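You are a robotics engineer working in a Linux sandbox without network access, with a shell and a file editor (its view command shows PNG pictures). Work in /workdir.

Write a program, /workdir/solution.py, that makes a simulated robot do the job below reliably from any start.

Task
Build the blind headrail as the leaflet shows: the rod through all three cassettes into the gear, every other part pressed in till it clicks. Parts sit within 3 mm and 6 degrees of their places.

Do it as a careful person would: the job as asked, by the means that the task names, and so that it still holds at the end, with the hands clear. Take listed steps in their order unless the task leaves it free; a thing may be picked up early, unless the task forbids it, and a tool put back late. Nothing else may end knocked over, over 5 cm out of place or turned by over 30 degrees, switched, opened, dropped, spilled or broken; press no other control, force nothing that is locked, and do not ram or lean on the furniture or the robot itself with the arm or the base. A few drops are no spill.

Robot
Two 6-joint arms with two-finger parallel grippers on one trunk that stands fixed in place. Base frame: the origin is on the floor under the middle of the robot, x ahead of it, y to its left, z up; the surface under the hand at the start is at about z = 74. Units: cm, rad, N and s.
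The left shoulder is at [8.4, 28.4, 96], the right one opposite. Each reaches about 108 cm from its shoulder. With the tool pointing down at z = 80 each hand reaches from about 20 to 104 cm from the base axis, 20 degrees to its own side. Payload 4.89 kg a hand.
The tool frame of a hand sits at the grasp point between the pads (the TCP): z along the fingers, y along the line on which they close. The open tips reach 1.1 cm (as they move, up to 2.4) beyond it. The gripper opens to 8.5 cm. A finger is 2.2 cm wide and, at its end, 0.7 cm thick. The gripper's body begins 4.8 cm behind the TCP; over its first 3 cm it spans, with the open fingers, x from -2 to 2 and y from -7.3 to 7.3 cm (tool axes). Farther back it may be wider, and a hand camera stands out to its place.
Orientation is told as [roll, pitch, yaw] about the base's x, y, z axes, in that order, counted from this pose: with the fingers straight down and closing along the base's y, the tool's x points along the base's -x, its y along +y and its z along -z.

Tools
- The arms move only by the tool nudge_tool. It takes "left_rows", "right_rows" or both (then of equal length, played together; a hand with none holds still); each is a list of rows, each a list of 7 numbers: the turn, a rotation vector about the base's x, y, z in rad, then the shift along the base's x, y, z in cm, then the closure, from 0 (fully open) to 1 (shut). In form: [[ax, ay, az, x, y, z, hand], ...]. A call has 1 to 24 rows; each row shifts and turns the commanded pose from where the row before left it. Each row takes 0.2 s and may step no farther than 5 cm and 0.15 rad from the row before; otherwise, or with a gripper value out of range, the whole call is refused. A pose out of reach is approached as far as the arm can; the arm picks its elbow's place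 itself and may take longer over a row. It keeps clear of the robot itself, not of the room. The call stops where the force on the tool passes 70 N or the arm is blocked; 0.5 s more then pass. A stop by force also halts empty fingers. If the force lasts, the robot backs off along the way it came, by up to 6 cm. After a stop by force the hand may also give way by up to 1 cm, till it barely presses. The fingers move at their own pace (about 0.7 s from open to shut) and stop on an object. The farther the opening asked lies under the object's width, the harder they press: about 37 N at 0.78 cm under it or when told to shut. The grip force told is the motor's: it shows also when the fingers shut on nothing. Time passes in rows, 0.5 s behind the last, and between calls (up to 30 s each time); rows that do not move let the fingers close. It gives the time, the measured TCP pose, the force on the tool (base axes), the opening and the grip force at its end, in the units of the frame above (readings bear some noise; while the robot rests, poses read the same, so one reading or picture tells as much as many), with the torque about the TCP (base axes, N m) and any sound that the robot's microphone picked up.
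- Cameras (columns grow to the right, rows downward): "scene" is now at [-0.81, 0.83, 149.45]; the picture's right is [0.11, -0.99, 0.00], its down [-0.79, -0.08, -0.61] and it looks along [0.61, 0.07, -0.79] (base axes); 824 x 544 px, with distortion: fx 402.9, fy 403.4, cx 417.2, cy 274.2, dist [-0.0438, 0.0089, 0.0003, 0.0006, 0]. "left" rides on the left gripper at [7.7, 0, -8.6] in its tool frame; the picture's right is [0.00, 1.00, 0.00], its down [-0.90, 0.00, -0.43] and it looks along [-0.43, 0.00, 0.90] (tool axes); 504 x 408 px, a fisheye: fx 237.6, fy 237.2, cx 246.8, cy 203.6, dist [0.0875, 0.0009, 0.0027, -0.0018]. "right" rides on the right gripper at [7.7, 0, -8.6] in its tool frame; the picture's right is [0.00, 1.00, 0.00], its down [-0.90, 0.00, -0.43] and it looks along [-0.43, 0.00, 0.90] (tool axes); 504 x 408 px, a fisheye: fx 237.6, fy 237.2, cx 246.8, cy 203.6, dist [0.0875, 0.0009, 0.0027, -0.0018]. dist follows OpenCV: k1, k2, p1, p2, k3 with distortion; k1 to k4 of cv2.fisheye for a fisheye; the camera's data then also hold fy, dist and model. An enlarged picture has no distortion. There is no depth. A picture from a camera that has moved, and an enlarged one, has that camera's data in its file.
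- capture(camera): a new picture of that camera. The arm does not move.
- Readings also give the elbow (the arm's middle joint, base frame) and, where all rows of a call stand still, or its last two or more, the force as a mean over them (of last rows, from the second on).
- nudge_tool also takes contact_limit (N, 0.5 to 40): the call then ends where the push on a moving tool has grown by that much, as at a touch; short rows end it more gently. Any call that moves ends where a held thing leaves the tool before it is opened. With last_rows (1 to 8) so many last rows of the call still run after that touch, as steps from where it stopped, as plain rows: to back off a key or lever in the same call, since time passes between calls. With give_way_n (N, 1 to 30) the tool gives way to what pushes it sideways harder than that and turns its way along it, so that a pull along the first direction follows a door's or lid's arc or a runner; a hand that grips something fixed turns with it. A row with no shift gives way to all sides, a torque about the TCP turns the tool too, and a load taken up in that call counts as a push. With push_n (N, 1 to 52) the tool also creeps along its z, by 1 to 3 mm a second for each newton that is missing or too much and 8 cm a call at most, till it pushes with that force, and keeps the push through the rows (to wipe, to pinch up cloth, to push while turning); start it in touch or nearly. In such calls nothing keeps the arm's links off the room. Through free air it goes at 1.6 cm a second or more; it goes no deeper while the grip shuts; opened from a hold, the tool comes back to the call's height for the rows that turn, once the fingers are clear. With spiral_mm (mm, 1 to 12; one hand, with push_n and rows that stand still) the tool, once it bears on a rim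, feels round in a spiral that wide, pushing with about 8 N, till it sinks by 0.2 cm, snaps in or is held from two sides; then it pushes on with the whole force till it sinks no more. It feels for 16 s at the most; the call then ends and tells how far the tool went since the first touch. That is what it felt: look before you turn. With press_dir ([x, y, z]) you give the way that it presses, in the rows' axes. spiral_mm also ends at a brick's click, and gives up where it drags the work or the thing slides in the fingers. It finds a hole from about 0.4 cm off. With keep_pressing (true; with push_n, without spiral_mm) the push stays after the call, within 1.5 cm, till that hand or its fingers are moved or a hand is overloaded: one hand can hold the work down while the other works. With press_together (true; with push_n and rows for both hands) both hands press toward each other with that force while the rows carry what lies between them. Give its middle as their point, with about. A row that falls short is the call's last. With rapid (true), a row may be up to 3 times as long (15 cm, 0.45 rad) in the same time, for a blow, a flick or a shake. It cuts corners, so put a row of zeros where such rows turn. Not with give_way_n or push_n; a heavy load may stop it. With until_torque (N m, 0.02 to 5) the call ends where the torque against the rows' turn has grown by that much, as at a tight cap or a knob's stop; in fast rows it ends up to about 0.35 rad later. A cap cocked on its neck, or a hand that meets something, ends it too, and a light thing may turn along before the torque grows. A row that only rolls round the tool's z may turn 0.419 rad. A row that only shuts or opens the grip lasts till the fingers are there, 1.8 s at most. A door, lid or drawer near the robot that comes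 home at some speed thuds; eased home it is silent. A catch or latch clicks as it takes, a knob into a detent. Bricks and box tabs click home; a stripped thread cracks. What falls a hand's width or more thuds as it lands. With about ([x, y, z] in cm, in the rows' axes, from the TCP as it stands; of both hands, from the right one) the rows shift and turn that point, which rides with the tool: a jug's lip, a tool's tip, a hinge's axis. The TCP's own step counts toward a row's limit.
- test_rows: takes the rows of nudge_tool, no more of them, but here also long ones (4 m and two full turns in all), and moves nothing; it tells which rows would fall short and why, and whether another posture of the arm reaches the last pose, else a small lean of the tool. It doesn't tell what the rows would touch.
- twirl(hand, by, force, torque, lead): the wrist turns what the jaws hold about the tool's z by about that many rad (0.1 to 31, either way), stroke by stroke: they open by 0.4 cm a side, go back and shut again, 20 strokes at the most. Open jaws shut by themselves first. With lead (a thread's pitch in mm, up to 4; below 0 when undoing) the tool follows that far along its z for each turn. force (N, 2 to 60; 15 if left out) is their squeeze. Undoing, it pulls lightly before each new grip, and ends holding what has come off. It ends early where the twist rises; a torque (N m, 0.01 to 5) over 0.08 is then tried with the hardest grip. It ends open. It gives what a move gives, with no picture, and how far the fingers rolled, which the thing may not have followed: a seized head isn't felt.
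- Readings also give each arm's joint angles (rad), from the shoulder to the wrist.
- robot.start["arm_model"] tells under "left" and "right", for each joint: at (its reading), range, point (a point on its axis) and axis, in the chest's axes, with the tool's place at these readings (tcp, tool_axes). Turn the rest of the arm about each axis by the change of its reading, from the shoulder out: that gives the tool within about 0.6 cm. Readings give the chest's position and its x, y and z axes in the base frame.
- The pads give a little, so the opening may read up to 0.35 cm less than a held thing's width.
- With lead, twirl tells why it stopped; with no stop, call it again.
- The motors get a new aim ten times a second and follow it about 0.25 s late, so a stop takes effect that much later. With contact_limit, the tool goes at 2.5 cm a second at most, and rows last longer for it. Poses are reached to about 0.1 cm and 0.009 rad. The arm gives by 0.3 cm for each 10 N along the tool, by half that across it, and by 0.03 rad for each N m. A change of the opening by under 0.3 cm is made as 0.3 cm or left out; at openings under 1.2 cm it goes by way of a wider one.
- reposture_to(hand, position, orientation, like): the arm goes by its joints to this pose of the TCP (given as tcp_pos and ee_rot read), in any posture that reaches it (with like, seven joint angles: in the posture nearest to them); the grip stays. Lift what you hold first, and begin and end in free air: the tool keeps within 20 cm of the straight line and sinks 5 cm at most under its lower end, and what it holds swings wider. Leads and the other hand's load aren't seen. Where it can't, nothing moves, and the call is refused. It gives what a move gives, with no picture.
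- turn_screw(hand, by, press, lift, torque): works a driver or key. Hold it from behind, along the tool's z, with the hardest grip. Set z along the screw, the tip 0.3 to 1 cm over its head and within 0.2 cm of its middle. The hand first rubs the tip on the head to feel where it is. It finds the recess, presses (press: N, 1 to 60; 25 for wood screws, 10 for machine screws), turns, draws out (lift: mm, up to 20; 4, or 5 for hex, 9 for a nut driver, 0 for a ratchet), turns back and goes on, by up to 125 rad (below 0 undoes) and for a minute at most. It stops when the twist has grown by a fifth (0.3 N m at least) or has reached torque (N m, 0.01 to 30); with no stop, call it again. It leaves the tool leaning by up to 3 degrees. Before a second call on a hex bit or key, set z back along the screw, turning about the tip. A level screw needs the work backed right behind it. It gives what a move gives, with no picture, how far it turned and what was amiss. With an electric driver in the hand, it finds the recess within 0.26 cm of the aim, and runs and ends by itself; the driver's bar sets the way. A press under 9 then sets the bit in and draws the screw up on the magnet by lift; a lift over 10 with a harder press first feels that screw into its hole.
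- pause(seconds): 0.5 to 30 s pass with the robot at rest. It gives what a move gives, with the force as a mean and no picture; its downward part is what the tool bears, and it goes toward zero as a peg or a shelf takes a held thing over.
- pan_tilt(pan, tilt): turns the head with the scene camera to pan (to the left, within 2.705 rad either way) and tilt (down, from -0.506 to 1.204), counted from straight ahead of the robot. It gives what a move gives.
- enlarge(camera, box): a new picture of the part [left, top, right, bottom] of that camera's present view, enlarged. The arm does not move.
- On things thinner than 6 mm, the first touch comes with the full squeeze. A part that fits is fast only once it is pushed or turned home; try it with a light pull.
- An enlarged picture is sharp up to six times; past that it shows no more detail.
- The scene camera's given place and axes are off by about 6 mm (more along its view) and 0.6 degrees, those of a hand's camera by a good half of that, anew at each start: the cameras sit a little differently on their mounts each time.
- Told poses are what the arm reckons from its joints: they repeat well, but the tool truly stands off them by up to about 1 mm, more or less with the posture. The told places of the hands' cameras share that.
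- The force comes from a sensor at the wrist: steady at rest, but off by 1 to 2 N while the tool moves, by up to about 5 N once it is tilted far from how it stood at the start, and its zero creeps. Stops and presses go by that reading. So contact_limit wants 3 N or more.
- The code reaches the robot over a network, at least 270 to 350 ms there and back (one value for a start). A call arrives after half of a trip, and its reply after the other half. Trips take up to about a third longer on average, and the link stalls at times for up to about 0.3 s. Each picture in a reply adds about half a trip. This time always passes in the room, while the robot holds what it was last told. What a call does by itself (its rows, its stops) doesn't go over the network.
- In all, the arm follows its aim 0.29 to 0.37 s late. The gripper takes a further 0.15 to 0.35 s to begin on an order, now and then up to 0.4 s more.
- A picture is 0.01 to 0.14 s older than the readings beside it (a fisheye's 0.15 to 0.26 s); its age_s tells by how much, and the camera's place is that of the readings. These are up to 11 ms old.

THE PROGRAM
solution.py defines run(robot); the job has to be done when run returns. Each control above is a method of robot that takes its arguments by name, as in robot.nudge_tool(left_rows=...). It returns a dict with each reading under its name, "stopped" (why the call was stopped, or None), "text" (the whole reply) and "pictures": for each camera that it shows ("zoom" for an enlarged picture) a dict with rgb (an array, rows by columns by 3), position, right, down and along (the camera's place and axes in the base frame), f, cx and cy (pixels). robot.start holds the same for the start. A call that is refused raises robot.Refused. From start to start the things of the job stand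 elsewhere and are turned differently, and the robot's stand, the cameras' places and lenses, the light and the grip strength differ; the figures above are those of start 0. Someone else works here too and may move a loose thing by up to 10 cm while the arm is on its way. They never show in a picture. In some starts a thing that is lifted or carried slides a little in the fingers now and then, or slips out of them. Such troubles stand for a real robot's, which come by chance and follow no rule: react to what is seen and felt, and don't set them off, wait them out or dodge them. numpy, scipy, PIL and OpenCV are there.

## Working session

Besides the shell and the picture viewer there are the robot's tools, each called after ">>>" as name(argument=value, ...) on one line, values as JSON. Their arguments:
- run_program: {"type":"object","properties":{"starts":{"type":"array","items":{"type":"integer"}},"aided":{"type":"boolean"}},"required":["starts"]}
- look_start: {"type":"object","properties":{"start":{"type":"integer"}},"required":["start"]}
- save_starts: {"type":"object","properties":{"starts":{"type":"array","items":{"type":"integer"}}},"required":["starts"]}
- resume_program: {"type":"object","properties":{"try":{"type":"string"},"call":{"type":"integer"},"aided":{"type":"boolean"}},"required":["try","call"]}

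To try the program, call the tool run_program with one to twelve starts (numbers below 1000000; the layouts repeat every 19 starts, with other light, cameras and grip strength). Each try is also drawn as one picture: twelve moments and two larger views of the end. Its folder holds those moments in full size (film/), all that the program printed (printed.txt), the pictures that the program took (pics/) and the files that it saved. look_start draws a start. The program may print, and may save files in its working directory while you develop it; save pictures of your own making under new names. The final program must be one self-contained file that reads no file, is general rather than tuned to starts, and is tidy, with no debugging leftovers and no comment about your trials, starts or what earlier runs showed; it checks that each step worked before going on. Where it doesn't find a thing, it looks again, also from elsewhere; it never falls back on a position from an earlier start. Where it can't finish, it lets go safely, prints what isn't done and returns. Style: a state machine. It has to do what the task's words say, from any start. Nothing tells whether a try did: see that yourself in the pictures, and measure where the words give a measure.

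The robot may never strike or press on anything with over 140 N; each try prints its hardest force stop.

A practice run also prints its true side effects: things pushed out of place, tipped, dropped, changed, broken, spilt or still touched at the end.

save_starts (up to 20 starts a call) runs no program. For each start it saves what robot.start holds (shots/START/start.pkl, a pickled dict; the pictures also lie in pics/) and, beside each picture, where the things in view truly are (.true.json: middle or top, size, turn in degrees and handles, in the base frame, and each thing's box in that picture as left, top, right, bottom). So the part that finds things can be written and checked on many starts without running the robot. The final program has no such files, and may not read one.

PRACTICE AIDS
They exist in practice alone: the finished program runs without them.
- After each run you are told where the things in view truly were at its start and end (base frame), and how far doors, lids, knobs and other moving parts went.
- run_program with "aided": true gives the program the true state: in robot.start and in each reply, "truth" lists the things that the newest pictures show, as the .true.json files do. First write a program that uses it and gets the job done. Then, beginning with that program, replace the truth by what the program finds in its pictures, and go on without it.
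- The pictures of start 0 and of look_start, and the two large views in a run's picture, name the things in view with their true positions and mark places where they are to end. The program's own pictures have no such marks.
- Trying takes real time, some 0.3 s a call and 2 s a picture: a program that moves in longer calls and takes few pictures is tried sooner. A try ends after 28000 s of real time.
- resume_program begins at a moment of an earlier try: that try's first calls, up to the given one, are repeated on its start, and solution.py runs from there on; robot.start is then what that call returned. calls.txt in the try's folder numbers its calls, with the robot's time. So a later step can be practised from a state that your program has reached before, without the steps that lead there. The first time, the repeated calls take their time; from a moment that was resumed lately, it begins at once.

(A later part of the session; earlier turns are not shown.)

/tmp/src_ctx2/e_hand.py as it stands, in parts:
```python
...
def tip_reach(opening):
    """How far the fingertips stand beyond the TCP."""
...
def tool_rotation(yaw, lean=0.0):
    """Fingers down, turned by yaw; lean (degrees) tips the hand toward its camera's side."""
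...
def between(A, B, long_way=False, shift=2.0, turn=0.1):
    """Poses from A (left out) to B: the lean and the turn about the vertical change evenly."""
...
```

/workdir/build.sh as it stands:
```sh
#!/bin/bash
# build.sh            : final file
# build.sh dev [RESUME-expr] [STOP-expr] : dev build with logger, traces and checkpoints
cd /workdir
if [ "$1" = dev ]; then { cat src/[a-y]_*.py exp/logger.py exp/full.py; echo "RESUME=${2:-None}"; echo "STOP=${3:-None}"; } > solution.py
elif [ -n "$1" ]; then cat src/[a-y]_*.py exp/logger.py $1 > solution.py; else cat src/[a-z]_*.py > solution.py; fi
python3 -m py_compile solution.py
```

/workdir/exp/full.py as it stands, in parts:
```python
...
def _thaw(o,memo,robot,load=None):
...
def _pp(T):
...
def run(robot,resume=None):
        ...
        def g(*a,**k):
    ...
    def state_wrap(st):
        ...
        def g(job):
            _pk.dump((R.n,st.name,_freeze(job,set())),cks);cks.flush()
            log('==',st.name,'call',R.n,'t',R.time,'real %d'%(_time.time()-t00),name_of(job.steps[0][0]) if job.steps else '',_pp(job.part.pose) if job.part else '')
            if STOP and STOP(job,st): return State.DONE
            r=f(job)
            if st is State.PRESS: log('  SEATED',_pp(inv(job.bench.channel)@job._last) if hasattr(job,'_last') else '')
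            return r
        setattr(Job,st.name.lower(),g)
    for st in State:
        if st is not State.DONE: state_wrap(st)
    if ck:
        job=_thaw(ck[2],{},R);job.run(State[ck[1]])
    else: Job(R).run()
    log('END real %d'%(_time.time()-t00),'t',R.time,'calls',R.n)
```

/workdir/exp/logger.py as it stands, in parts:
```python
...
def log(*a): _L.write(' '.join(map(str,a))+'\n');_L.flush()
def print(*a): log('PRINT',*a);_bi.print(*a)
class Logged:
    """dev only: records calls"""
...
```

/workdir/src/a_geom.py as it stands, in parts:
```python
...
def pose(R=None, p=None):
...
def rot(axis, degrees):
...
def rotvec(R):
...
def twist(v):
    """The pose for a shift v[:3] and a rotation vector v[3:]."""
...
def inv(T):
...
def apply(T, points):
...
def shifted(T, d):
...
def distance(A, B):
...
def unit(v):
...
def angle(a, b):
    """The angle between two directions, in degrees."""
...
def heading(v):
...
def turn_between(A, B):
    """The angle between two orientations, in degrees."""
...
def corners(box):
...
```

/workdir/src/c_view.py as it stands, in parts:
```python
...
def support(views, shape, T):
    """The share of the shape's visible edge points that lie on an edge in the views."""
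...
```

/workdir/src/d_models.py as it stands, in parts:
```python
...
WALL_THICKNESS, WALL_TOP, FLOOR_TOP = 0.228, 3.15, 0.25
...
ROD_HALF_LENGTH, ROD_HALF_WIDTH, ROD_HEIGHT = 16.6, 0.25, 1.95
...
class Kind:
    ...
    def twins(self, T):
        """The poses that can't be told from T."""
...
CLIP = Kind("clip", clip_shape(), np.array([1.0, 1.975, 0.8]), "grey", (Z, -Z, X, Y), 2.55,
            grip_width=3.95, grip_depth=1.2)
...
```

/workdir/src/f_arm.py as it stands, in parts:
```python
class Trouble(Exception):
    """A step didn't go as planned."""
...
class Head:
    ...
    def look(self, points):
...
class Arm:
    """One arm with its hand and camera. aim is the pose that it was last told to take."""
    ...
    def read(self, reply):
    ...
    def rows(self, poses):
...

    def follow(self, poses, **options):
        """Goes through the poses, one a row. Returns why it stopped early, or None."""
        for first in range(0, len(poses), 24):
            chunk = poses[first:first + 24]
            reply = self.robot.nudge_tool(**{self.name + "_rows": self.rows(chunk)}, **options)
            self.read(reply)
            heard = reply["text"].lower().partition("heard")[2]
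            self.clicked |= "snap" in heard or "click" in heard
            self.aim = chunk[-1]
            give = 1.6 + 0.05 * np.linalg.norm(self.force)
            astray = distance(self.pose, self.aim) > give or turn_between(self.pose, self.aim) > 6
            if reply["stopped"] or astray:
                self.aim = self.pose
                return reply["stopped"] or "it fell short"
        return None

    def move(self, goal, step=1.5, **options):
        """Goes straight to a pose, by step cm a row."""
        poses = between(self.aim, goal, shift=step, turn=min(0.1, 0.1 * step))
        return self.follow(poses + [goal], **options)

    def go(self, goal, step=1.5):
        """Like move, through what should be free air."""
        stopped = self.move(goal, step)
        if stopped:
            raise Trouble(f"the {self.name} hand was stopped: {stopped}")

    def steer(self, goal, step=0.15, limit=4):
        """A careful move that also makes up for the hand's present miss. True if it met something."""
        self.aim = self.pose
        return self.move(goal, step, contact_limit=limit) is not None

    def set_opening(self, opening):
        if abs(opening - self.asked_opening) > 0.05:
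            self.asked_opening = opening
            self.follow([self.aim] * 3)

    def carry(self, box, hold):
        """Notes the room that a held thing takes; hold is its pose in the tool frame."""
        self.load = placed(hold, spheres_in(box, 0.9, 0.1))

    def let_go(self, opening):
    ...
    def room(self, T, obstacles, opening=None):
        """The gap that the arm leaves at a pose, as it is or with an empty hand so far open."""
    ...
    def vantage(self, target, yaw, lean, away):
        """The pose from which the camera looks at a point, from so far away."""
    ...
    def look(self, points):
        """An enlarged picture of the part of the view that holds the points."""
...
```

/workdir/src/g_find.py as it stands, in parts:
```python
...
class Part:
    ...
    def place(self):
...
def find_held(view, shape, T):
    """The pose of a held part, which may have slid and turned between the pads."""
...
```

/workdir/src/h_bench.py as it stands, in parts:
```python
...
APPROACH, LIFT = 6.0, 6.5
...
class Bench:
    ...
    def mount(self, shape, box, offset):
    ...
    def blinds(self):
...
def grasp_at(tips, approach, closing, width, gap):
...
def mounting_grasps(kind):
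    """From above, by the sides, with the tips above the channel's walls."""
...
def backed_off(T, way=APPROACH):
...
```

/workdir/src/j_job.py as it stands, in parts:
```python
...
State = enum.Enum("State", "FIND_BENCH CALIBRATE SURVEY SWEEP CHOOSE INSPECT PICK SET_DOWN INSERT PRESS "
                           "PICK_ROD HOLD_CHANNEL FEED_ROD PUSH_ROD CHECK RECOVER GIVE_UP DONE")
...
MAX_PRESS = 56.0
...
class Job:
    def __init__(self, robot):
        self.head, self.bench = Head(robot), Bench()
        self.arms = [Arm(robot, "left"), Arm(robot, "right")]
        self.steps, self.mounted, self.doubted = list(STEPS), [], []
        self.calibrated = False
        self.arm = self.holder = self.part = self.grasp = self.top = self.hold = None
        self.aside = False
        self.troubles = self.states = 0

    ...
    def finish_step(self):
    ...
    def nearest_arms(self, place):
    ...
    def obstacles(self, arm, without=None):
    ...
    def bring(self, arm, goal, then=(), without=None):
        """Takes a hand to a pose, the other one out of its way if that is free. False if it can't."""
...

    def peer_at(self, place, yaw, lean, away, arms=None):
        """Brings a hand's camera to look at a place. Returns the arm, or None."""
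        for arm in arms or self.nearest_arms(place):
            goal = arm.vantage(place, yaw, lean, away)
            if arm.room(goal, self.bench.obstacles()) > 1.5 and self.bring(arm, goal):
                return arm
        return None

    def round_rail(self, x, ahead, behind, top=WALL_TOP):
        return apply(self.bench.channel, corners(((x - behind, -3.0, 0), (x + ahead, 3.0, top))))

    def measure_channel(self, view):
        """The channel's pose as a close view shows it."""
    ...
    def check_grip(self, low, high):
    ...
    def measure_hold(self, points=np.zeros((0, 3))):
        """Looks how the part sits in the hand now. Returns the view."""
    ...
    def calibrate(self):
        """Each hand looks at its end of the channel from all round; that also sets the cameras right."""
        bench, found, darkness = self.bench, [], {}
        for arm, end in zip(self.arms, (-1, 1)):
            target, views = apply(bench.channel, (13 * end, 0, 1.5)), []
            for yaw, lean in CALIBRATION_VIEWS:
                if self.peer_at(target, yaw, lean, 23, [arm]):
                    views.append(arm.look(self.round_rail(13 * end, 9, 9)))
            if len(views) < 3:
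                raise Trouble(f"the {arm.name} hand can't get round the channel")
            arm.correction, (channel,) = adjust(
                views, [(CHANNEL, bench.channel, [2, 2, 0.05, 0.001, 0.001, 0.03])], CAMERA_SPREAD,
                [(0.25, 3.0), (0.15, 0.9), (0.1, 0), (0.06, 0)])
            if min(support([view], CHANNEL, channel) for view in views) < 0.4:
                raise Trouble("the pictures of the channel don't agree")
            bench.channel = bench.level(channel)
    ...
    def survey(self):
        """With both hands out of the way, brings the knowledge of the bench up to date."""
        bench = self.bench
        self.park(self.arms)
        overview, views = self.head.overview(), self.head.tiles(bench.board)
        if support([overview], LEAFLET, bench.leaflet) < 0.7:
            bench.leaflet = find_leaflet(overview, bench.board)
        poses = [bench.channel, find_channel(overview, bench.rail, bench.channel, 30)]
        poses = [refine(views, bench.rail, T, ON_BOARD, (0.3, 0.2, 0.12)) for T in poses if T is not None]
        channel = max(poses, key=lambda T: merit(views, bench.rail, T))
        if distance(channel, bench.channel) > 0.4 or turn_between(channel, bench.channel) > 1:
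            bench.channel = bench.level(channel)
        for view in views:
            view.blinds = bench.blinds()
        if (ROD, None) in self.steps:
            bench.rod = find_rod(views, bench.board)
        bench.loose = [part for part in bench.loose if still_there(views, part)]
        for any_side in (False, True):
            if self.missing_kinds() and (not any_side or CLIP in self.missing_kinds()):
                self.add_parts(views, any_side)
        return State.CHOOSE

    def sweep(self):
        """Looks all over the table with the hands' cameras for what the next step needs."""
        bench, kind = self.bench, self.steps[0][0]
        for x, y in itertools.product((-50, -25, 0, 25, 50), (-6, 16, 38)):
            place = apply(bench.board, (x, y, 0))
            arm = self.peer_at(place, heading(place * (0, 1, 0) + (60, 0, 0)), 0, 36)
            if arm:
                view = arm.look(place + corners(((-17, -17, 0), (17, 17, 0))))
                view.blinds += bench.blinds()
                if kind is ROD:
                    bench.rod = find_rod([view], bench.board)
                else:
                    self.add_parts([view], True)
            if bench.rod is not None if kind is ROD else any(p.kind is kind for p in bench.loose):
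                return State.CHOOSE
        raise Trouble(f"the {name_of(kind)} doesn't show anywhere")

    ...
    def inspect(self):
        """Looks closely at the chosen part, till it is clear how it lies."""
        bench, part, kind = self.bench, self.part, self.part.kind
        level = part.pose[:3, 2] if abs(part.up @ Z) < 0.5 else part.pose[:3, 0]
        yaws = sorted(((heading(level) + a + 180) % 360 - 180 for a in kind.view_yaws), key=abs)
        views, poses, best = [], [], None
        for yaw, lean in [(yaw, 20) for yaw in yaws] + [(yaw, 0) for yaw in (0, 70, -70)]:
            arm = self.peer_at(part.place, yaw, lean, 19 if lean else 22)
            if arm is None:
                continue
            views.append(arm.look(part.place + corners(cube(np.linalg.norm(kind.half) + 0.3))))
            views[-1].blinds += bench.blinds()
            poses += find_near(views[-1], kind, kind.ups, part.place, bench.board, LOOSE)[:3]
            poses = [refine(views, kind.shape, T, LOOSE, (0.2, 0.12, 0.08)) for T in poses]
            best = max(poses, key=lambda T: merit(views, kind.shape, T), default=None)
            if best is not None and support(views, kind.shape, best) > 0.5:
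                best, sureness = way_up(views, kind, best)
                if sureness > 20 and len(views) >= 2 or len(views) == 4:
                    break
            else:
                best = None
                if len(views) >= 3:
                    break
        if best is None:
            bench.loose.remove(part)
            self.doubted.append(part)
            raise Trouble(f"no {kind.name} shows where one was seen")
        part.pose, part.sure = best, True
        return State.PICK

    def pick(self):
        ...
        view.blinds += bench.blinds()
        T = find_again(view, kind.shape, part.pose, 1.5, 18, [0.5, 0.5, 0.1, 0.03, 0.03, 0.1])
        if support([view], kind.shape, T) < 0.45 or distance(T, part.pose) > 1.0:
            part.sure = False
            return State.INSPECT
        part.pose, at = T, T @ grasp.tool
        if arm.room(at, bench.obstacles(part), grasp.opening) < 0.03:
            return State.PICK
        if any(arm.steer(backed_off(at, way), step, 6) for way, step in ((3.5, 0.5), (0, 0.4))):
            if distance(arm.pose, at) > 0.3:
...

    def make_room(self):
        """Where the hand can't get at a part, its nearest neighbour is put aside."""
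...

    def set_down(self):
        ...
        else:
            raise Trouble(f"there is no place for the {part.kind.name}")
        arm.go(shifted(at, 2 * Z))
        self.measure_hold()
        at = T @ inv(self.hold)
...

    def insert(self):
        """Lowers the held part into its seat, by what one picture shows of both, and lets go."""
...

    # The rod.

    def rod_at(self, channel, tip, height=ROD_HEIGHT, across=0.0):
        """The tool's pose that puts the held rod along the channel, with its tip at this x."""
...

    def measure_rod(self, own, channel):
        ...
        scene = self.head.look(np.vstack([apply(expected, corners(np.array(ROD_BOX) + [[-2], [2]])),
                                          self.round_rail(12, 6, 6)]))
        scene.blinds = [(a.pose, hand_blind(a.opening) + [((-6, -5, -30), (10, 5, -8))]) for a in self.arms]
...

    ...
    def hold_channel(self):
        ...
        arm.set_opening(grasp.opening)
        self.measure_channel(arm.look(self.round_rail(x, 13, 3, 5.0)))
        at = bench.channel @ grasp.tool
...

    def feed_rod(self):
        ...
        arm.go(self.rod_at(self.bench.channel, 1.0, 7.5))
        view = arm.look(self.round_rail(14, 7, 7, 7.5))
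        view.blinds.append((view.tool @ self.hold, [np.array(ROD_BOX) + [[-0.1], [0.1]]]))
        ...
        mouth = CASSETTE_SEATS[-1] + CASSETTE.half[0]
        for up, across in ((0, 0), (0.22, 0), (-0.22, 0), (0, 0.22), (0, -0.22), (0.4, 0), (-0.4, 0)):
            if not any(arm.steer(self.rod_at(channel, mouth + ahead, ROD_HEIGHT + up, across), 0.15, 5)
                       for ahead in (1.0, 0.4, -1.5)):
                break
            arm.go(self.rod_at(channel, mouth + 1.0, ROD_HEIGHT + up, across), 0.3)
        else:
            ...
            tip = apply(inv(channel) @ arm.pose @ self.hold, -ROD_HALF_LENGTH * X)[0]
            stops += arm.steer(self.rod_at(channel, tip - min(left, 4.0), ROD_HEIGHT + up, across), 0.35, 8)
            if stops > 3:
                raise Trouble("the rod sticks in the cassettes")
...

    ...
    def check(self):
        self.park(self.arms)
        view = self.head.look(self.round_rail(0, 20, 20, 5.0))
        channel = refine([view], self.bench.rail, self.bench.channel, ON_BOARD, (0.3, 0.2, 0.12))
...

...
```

```bash
cd /workdir && cat > exp/e3.py <<'E'
def run(robot):
    robot=Logged(robot)
    a=Arm(robot,'right')
    a.go(pose(tool_rotation(90),[56,-15,92]))
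    def n(rows,**k):
        r=robot.nudge_tool(right_rows=[list(map(float,x))+[0.] for x in rows],**k)
    Z6=[0]*6
    log('a: x +.02 alone')
    for k in range(7): n([[0,0,0,.02,0,0],Z6])
    log('b: x +.02 with z -.3')
    for k in range(7): n([[0,0,0,.02,0,-.3],Z6])
    log('b2: x +.02 with z -.3 in 3 rows, contact limit')
    for k in range(7): n([[0,0,0,.02/3,0,-.1]]*3+[Z6],contact_limit=4)
    log('c: x +.5 then -.48 in one call')
    for k in range(6): n([[0,0,0,.5,0,0],Z6,[0,0,0,-.48,0,0],Z6])
    log('d: rx +.002')
    for k in range(7): n([[.002,0,0,0,0,0],Z6])
    log('d2: rx +.002 with z')
    for k in range(7): n([[.002,0,0,0,0,.3],Z6])
    log('e: rx +.03 then -.028')
    for k in range(6): n([[.03,0,0,0,0,0],Z6,[-.028,0,0,0,0,0],Z6])
    log('f: rz +.03 then -.03+rx .002')
    for k in range(6): n([[0,0,.03,0,0,0],Z6,[.002,0,-.03,0,0,0],Z6])
E
./build.sh exp/e3.py
```

```text
(no output)
```

>>> run_program(starts=[1], aided=true)

```text
start 1: the program ran to its end; ended at 89 s after 54 calls; force stops 0; side effects: none; picture: runs/015_start1/film.png
truly, at the start (base frame, cm): drive rod middle [45.8, 5.0, 76.3], turned -90.0 degrees; winder gear middle [50.3, 41.7, 76.5], turned 94.0 degrees; cord cassette middle [43.3, -33.8, 76.3], turned -97.0 degrees; cord cassette middle [56.8, -27.4, 76.3], turned 68.0 degrees; cord cassette middle [67.8, -4.0, 76.3], turned 11.0 degrees; end plug middle [83.7, -27.4, 74.9], turned 13.0 degrees; mounting clip middle [69.9, 5.6, 75.2], turned -87.0 degrees; mounting clip middle [42.6, 23.3, 75.7], turned 14.0 degrees; headrail channel middle [56.3, 8.0, 76.6], turned -90.0 degrees; headrail work board middle [55.3, 2.0, 75.0], turned -90.0 degrees
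truly, at the end (base frame, cm): drive rod middle [45.8, 5.0, 76.3], turned -90.0 degrees; winder gear middle [50.3, 41.7, 76.5], turned 94.0 degrees; cord cassette middle [43.3, -33.8, 76.3], turned -97.0 degrees; cord cassette middle [56.8, -27.4, 76.3], turned 68.0 degrees; cord cassette middle [67.8, -4.0, 76.3], turned 11.0 degrees; end plug middle [83.7, -27.4, 74.9], turned 13.0 degrees; mounting clip middle [69.9, 5.6, 75.2], turned -87.0 degrees; mounting clip middle [42.6, 23.3, 75.7], turned 14.0 degrees; headrail work board middle [55.3, 2.0, 75.0], turned -90.0 degrees; headrail channel middle [56.3, 8.0, 76.6], turned -90.0 degrees; headrail leaflet middle [92.9, -1.1, 87.3], turned -91.0 degrees
```

```bash
cd /workdir && sed 's/ F .*//; s/t=[0-9.]* r//' runs/015_start1/out.txt
```

```text
   [1]  17  [56.04, -14.95, 91.96] [0.002, 0.003, 1.565]
a: x +.02 alone
   [2]  2  [56.04, -14.95, 91.96] [0.004, 0.003, 1.575]
   [3]  2  [56.05, -14.95, 91.96] [0.004, 0.003, 1.575]
   [4]  2  [56.05, -14.95, 91.96] [0.004, 0.003, 1.575]
   [5]  2  [56.04, -14.95, 91.96] [0.004, 0.003, 1.575]
   [6]  2  [56.16, -14.94, 91.92] [0.004, 0.003, 1.575]
   [7]  2  [56.16, -14.94, 91.92] [0.004, 0.003, 1.575]
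   [8]  2  [56.16, -14.94, 91.92] [0.004, 0.003, 1.575]
b: x +.02 with z -.3
   [9]  2  [56.17, -14.93, 91.65] [0.004, 0.003, 1.575]
   [10]  2  [56.15, -14.92, 91.3] [0.004, 0.003, 1.575]
   [11]  2  [56.21, -14.89, 91.03] [0.004, 0.003, 1.575]
   [12]  2  [56.23, -14.93, 90.76] [0.004, 0.003, 1.575]
   [13]  2  [56.24, -14.91, 90.43] [0.004, 0.003, 1.575]
   [14]  2  [56.34, -14.92, 90.14] [0.004, 0.003, 1.575]
   [15]  2  [56.32, -14.89, 89.92] [0.004, 0.003, 1.575]
b2: x +.02 with z -.3 in 3 rows, contact limit
   [16]  4 4 [56.34, -14.9, 89.58] [0.004, 0.003, 1.575]
   [17]  4 4 [56.34, -14.91, 89.24] [0.004, 0.003, 1.575]
   [18]  4 4 [56.42, -14.9, 88.97] [0.004, 0.003, 1.575]
   [19]  4 4 [56.4, -14.89, 88.66] [0.004, 0.003, 1.575]
   [20]  4 4 [56.45, -14.88, 88.37] [0.004, 0.003, 1.575]
   [21]  4 4 [56.45, -14.89, 88.02] [0.004, 0.003, 1.575]
   [22]  4 4 [56.51, -14.99, 87.78] [0.004, 0.003, 1.575]
c: x +.5 then -.48 in one call
   [23]  4  [56.51, -14.98, 87.81] [0.004, 0.003, 1.575]
   [24]  4  [56.6, -14.94, 87.74] [0.004, 0.003, 1.575]
   [25]  4  [56.6, -14.94, 87.76] [0.004, 0.003, 1.575]
   [26]  4  [56.62, -14.93, 87.78] [0.004, 0.003, 1.575]
   [27]  4  [56.64, -14.92, 87.74] [0.004, 0.003, 1.575]
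   [28]  4  [56.63, -14.93, 87.75] [0.004, 0.003, 1.575]
d: rx +.002
   [29]  2  [56.64, -14.93, 87.76] [0.004, 0.003, 1.575]
   [30]  2  [56.63, -14.93, 87.76] [0.004, -0.005, 1.574]
   [31]  2  [56.63, -14.93, 87.76] [0.004, -0.005, 1.574]
   [32]  2  [56.64, -14.93, 87.76] [0.004, -0.005, 1.574]
   [33]  2  [56.63, -14.93, 87.76] [0.004, -0.005, 1.574]
   [34]  2  [56.63, -14.93, 87.76] [0.004, -0.005, 1.574]
   [35]  2  [56.63, -14.95, 87.76] [0.003, -0.014, 1.574]
d2: rx +.002 with z
   [36]  2  [56.62, -14.96, 88.08] [0.003, -0.014, 1.574]
   [37]  2  [56.63, -14.95, 88.39] [0.003, -0.014, 1.574]
   [38]  2  [56.6, -14.97, 88.72] [0.003, -0.014, 1.574]
   [39]  2  [56.61, -14.97, 89.03] [0.003, -0.023, 1.574]
   [40]  2  [56.64, -14.97, 89.26] [0.003, -0.023, 1.574]
   [41]  2  [56.62, -14.97, 89.56] [0.003, -0.023, 1.574]
   [42]  2  [56.62, -14.99, 89.89] [0.003, -0.023, 1.574]
e: rx +.03 then -.028
   [43]  4  [56.61, -14.96, 89.89] [0.004, -0.028, 1.574]
   [44]  4  [56.62, -14.97, 89.88] [0.003, -0.035, 1.574]
   [45]  4  [56.61, -14.96, 89.89] [-0.004, -0.033, 1.574]
   [46]  4  [56.58, -14.98, 89.87] [-0.002, -0.038, 1.574]
   [47]  4  [56.61, -14.95, 89.9] [-0.002, -0.037, 1.574]
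   [48]  4  [56.6, -14.96, 89.9] [-0.002, -0.038, 1.572]
f: rz +.03 then -.03+rx .002
   [49]  4  [56.6, -14.95, 89.89] [-0.002, -0.038, 1.572]
   [50]  4  [56.6, -14.95, 89.9] [-0.002, -0.038, 1.572]
   [51]  4  [56.6, -14.96, 89.9] [-0.002, -0.047, 1.573]
   [52]  4  [56.61, -14.96, 89.91] [-0.002, -0.047, 1.573]
   [53]  4  [56.61, -14.96, 89.91] [-0.004, -0.047, 1.573]
   [54]  4  [56.61, -14.96, 89.91] [-0.004, -0.047, 1.571]
```

```bash
cd /workdir
python3 - <<'E'
def sub(path, old, new, count=1):
    s=open(path).read(); assert old in s,(path,old); open(path,'w').write(s.replace(old,new,count))
def between_marks(path,a,b,new):
    s=open(path).read();i=s.index(a);j=s.index(b,i);open(path,'w').write(s[:i]+new+s[j:])
between_marks('src/f_arm.py','    def follow(self','    def set_opening','''    def follow(self, poses, **options):
        """Goes through the poses, one a row. Returns why it stopped early, or None."""
        for first in range(0, len(poses), 24):
            start, chunk = self.aim, poses[first:first + 24]
            reply = self.robot.nudge_tool(**{self.name + "_rows": self.rows(chunk)}, **options)
            self.read(reply)
            heard = reply["text"].lower().partition("heard")[2]
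            self.clicked |= "snap" in heard or "click" in heard
            self.aim = chunk[-1]
            give = 1.6 + 0.05 * np.linalg.norm(self.force)
            astray = distance(self.pose, self.aim) > give or turn_between(self.pose, self.aim) > 6
            if reply["stopped"] or astray:
                self.aim = self.pose
                if "row's line" in (reply["stopped"] or "") and turn_between(start, chunk[-1]) < 1e-3:
                    way = unit(chunk[-1][:3, 3] - start[:3, 3])
                    self.aim = shifted(start, way * (way @ (self.pose - start)[:3, 3]))
                return reply["stopped"] or "it fell short"
        return None

    def move(self, goal, step=1.5, **options):
        """Goes straight to a pose, by step cm a row."""
        poses = between(self.aim, goal, shift=step, turn=min(0.1, 0.1 * step))
        return self.follow(poses + [goal], **options)

    def go(self, goal, step=1.5):
        """Like move, through what should be free air."""
        stopped = self.move(goal, step)
        if stopped and "left the tool" in stopped and not len(self.load):
            stopped = self.move(goal, step)
        if stopped:
            raise Trouble(f"the {self.name} hand was stopped: {stopped}")

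    def steer(self, goal, step=0.15, limit=4, point=np.zeros(3)):
        """A careful move that brings a point of the tool frame exactly. True if it met something.

        The arm doesn't make very small turns, so those are made up for by a shift."""
        self.aim = shifted(self.aim, 0.6 * (self.pose - self.aim)[:3, 3])
        if turn_between(self.pose, goal) < 0.5:
            goal = pose(self.aim[:3, :3], apply(goal, point) - self.pose[:3, :3] @ point)
        else:
            self.aim = self.aim @ twist([0, 0, 0, *rotvec(inv(self.aim) @ self.pose) / 2])
        return self.move(goal, step, contact_limit=limit) is not None

''')
between_marks('src/j_job.py','    def peer_at','    def round_rail','''    def peer_at(self, arm, place, yaw, lean, away):
        """Brings a hand's camera to look at a place. False if it can't."""
        goal = arm.vantage(place, yaw, lean, away)
        return arm.room(goal, self.bench.obstacles()) > 1.5 and self.bring(arm, goal)

''')
sub('src/j_job.py','self.peer_at(target, yaw, lean, 23, [arm])','self.peer_at(arm, target, yaw, lean, 23)')
sub('src/j_job.py','''            arm = self.peer_at(place, heading(place * (0, 1, 0) + (60, 0, 0)), 0, 36)
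            if arm:
''','''            arm = self.nearest_arms(place)[0]
            if self.peer_at(arm, place, heading(place * (0, 1, 0) + (60, 0, 0)), 0, 36):
''')
sub('src/j_job.py','''        for yaw, lean in [(yaw, 20) for yaw in yaws] + [(yaw, 0) for yaw in (0, 70, -70)]:
            arm = self.peer_at(part.place, yaw, lean, 19 if lean else 22)
            if arm is None:
                continue
''','''        sights = [(yaw, 20, 19) for yaw in yaws] + [(yaw, 0, 22) for yaw in yaws + [0]]
        for arm, sight in itertools.product(self.nearest_arms(part.place), sights):
            if not self.peer_at(arm, part.place, *sight):
                continue
''')
sub('src/j_job.py','''                if len(views) >= 3:
                    break
''','''                if len(views) >= (3 if poses else 2):
                    break
''')
between_marks('src/j_job.py','        if any(arm.steer(backed_off(at, way), step, 6) for way, step in ((3.5','    def make_room','''        self.arm, self.grasp, self.top = arm, grasp, top
        part.sure = False
        self.take()
        bench.loose.remove(part)
        return State.INSERT if top is None else State.SET_DOWN

    def take(self):
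        """From its place behind the chosen grasp, the hand closes in on the part and lifts it."""
        arm, kind, grasp = self.arm, self.part.kind, self.grasp
        at = self.part.pose @ grasp.tool
        if any(arm.steer(backed_off(at, way), step, 6) for way, step in ((3.5, 0.5), (0, 0.4))):
            if distance(arm.pose, at) > 0.3:
                raise Trouble(f"the hand met something on its way to the {kind.name}")
        self.hold = inv(grasp.tool)
        arm.set_opening(0)
        self.check_grip(min(grasp.width, kind.grip_width), grasp.width)
        arm.carry(kind.box, self.hold)
        arm.go(shifted(arm.aim, LIFT * Z), 1.0)

''')
between_marks('src/j_job.py','    def insert(self)','    # The rod.','''    def seat(self):
        """The present step's seat in the channel's frame, and the way along x to the free side."""
        kind, x = self.steps[0]
        return pose(None, (x, 0, kind.seat_height)), 1 if x <= 0 else -1

    def round_seat(self, top=WALL_TOP):
        seat, inward = self.seat()
        return self.round_rail(seat[0, 3] + 5.0 * inward, 7.5, top)

    def insert(self):
        """Lowers the held part into its seat, by what one picture shows of both, and lets go."""
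        bench, arm, kind = self.bench, self.arm, self.part.kind
        seat, inward = self.seat()
        seat = max(kind.twins(seat), key=lambda T: inward * (T @ inv(self.hold))[0, 0])
        rim = WALL_TOP + kind.half[2] - kind.seat_height
        channel = bench.channel

        def at(height, along=kind.entry_shift, across=0.0):
            return channel @ shifted(seat, (along, across, height)) @ inv(self.hold)

        def lower(goal, step, limit):
            return arm.steer(goal, step, limit, apply(self.hold, -kind.half * Z))

        def height():
            return (inv(channel) @ arm.pose @ self.hold)[2, 3] - kind.seat_height

        if not self.bring(arm, at(rim + 3.3), [at(0)]):
            raise Trouble(f"the hand finds no way to the {kind.name}'s seat")
        channel = self.measure_channel(self.measure_hold(self.round_seat()))
        if self.grip_is_poor():
            self.top = Z
            return State.SET_DOWN
        arm.clicked = False
        for across in (0, 0, 0.05, -0.05, 0, 0.1, -0.1, 0, 0.16, -0.16):
            lower(at(rim + 0.9), 0.5, 6)
            if across == 0:
                channel = self.measure_channel(self.measure_hold(self.round_seat()))
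            if not any(lower(at(rim + h, across=across), 0.12, 4) for h in (0.55, 0.2, -0.7)):
                break
        else:
            raise Trouble(f"the {kind.name} doesn't go into the channel")
        for _ in range(4):
            if height() > 0.9:
                arm.move(shifted(arm.aim, (0.7 - height()) * Z), 0.2, contact_limit=6)
        if kind.entry_shift:
            arm.move(shifted(arm.aim, -0.9 * kind.entry_shift * channel[:3, 0] - 0.1 * Z), 0.12, contact_limit=4)
        for _ in range(3):
            arm.move(shifted(arm.aim, -(height() + 0.3) * Z), 0.1, contact_limit=6)
            if height() < 0.4:
                break
        self.part.pose, self.in_seat = arm.pose @ self.hold, True
        arm.let_go(arm.opening + 1.2)
        arm.go(shifted(arm.aim, 5.5 * Z), 1.0)
        return State.PRESS

    def grip_is_poor(self):
        """Whether the part has slid so that the fingers would meet the channel or hold it askew."""
        kind = self.part.kind
        tips = apply(inv(self.hold), [(x, 0, tip_reach(kind.grip_width)) for x in (-1.1, 1.1)])
        too_deep = kind is not CLIP and tips[:, 2].min() + kind.seat_height < WALL_TOP - 0.15
        return too_deep or angle(self.hold[:3, 2], -Z) > 20

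    def pressing_pose(self):
        kind, (seat, inward) = self.part.kind, self.seat()
        top = apply(seat, (0.8 * kind.grip_shift, 0, kind.half[2]))
        return self.bench.channel @ grasp_at(top, -Z, -inward * Y, kind.press_opening, 0).tool

    def measure_seating(self):
        """Looks at the part in the channel. Returns its pose against its seat."""
        bench, arm, kind = self.bench, self.arm, self.part.kind
        seat = self.seat()[0]
        view = arm.look(self.round_seat(5.0))
        view.blinds.append((bench.channel @ seat, [kind.box]))
        channel = self.measure_channel(view)
        view.blinds[-1] = (channel, bench.rail.boxes)
        self.part.pose = find_held(view, kind.shape, channel @ seat)
        if support([view], kind.shape, self.part.pose) < 0.35:
            self.in_seat = False
            raise Trouble(f"the {kind.name} doesn't show in its seat")
        return inv(channel @ seat) @ self.part.pose

    def press(self):
        """Presses the part home with the fingertips, till it clicks, and looks whether it sits."""
        bench, arm, kind = self.bench, self.arm, self.part.kind
        above = shifted(self.pressing_pose(), 4.5 * Z)
        if distance(arm.pose, above) > 3 and not self.bring(arm, above):
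            raise Trouble(f"the hand finds no way to the {kind.name}")
        off = self.measure_seating()
        for _ in range(2):
            if abs(off[0, 3]) > 0.8 or off[2, 3] > 1.3 or turn_between(off, pose()) > 15:
                break
            arm.set_opening(kind.press_opening)
            arm.press(self.pressing_pose(), MAX_PRESS)
            arm.asked_opening = kind.grip_width + 1.8
            arm.go(shifted(self.pressing_pose(), 4.5 * Z))
            off = self.measure_seating()
            if arm.clicked:
                break
        self.in_seat = False
        if arm.clicked or (distance(off, pose()) < 0.25 and turn_between(off, pose()) < 4):
            if not arm.clicked:
                print(f"The {kind.name} sits in its seat, but no click was heard.")
            seat = self.seat()[0]
            bench.mount(kind.shape, kind.box, seat[:3, 3] + off[0, 3] * X)
            self.mounted.append((kind, seat))
            return self.finish_step()
        self.troubles += 1
        self.grasp = min(mounting_grasps(kind)[:2], key=lambda g: turn_between(self.part.pose @ g.tool, arm.pose))
        arm.set_opening(self.grasp.opening)
        self.take()
        return State.INSERT

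''')
sub('src/f_arm.py','''    def set_opening(self''','''    def press(self, touch, most):
        """Comes down to about this pose and presses ever harder, till a click or so many N."""
        self.steer(shifted(touch, 1.5 * Z), 0.5)
        rest = self.force
        self.move(shifted(touch, -0.4 * Z), 0.15, contact_limit=4)
        for _ in range(24):
            push = self.force - rest
            if self.clicked or push[2] > most:
                break
            step = 0.012 * push * (1, 1, 0) - 0.27 * Z
            self.follow([shifted(self.aim, share * step) for share in (0.5, 1, 1)])
        self.go(shifted(self.aim, (touch[2, 3] + 1.5 - self.aim[2, 3]) * Z), 0.5)

    def set_opening(self''')
sub('src/j_job.py','''    def round_rail(self, x, ahead, behind, top=WALL_TOP):
        return apply(self.bench.channel, corners(((x - behind, -3.0, 0), (x + ahead, 3.0, top))))
''','''    def round_rail(self, x, reach, top=WALL_TOP):
        """Points round a stretch of the channel."""
        return apply(self.bench.channel, corners(((x - reach, -3.0, 0), (x + reach, 3.0, top))))
''')
sub('src/j_job.py','self.round_rail(13 * end, 9, 9)','self.round_rail(13 * end, 9)')
sub('src/j_job.py','self.round_rail(12, 6, 6)','self.round_rail(12, 6)')
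sub('src/j_job.py','self.round_rail(x, 13, 3, 5.0)','self.round_rail(x + 5, 8, 5.0)')
sub('src/j_job.py','self.round_rail(14, 7, 7, 7.5)','self.round_rail(14, 7, 7.5)')
sub('src/j_job.py','self.round_rail(0, 20, 20, 5.0)','self.round_rail(0, 20, 5.0)')
sub('src/j_job.py','''        self.aside = False
        self.troubles''','''        self.aside = self.in_seat = False
        self.troubles''')
sub('src/j_job.py','''        return State.CHOOSE

    def sweep''','''        return State.PRESS if self.in_seat else State.CHOOSE

    def sweep''')
sub('src/j_job.py','''        for any_side in (False, True):
''','''        for any_side in (False, True) * (not self.in_seat):
''')
sub('src/j_job.py','''        arm.go(shifted(at, 2 * Z))
        self.measure_hold()''','''        arm.go(shifted(at, 2 * Z))
        self.measure_hold()''')
sub('src/j_job.py','''        for up, across in ((0, 0), (0.22, 0), (-0.22, 0), (0, 0.22), (0, -0.22), (0.4, 0), (-0.4, 0)):
            if not any(arm.steer(self.rod_at(channel, mouth + ahead, ROD_HEIGHT + up, across), 0.15, 5)
                       for ahead in (1.0, 0.4, -1.5)):
                break
''','''
        def advance(tip, step, limit):
            in_mouth = apply(self.hold, (max(mouth - 1.0 - tip, 0) - ROD_HALF_LENGTH) * X)
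            return arm.steer(self.rod_at(channel, tip, ROD_HEIGHT + up, across), step, limit, in_mouth)

        for up, across in ((0, 0), (0.22, 0), (-0.22, 0), (0, 0.22), (0, -0.22), (0.4, 0), (-0.4, 0)):
            if not any(advance(mouth + ahead, 0.15, 5) for ahead in (1.0, 0.4, -1.5)):
                break
''')
sub('src/j_job.py','''            stops += arm.steer(self.rod_at(channel, tip - min(left, 4.0), ROD_HEIGHT + up, across), 0.35, 8)
''','''            stops += advance(tip - min(left, 4.0), 0.35, 8)
''')
sub('exp/full.py',"job=_thaw(ck[2],{},R);job.run","job=_thaw(ck[2],{},R);job.__dict__.setdefault('in_seat',False);job.run")
sub('exp/full.py',"""            if st is State.PRESS: log('  SEATED',_pp(inv(job.bench.channel)@job._last) if hasattr(job,'_last') else '')
""","")
sub('exp/full.py',"""    for st in State:
""","""    ms=Job.measure_seating
    def ms2(job):
        r=ms(job);c=[t for t in R.truth if 'channel' in t['name']];p=[t for t in R.truth if job.part.kind.name in t['name']]
        tr=''
        if c and p:
            C=pose(rot(Z,c[0]['yaw']),np.subtract(c[0]['centre'],(0,0,1.7)));q=[apply(inv(C@job.seat()[0]),t['centre']) for t in p];k=int(np.argmin(np.linalg.norm(q,axis=1)));tr='%s tilt %s'%(np.round(q[k],2),p[k]['tilt'])
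        log('  > seating',np.round(r[:3,3],2),np.round(np.degrees(rotvec(r)),1),'clicked',job.arm.clicked,'TRUE',tr);return r
    Job.measure_seating=ms2
    for st in State:
""")
E
./build.sh dev "('014_start1',191)" "lambda job,st: job.troubles>1"
```

```text
(no output)
```

>>> resume_program(try="014_start1", call=191, aided=true)

```text
start 1: the program ran to its end; ended at 1007 s after 316 calls; force stops 0; side effects: rail cassette0 is still touched; rail plug is still touched; picture: runs/016_start1/film.png
truly, at the start (base frame, cm): drive rod middle [45.8, 5.0, 76.3], turned -90.0 degrees; winder gear middle [50.3, 41.7, 76.5], turned 94.0 degrees; cord cassette middle [43.3, -33.8, 76.3], turned -97.0 degrees; cord cassette middle [56.8, -27.4, 76.3], turned 68.0 degrees; cord cassette middle [67.8, -4.0, 76.3], turned 11.0 degrees; end plug middle [83.7, -27.4, 74.9], turned 13.0 degrees; mounting clip middle [69.9, 5.6, 75.2], turned -87.0 degrees; mounting clip middle [42.6, 23.3, 75.7], turned 14.0 degrees; headrail channel middle [56.3, 8.0, 76.6], turned -90.0 degrees; headrail work board middle [55.3, 2.0, 75.0], turned -90.0 degrees
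truly, at the end (base frame, cm): drive rod middle [56.5, 7.1, 80.2], turned -91.0 degrees; winder gear middle [56.6, 23.4, 77.5], turned -91.0 degrees; cord cassette middle [56.4, -5.0, 83.2], turned 89.0 degrees; cord cassette middle [56.5, 6.0, 80.9], turned -91.0 degrees; cord cassette middle [56.5, 17.0, 78.6], turned 90.0 degrees; end plug middle [56.4, -9.0, 85.2], turned 90.0 degrees; mounting clip middle [69.9, 5.6, 75.2], turned -87.0 degrees; mounting clip middle [42.6, 23.3, 75.7], turned 14.0 degrees; headrail channel middle [56.5, 5.9, 80.3], turned -90.0 degrees; headrail work board middle [55.3, 2.0, 75.0], turned -90.0 degrees; headrail leaflet middle [92.9, -1.1, 87.3], turned -91.0 degrees
```

```bash
cd /workdir; ls; ls runs | tail -5; wc -l src/*
```

```text
__pycache__
build.sh
data.py
dev.py
exp
mont.py
pics
runs
shots
solution.py
src
start0
012_start1
013_start1
014_start1
015_start1
016_start1
  121 src/a_geom.py
   76 src/b_shape.py
  270 src/c_view.py
  152 src/d_models.py
  136 src/e_hand.py
  220 src/f_arm.py
  363 src/g_find.py
  166 src/h_bench.py
  648 src/j_job.py
    2 src/z_run.py
 2154 total
```

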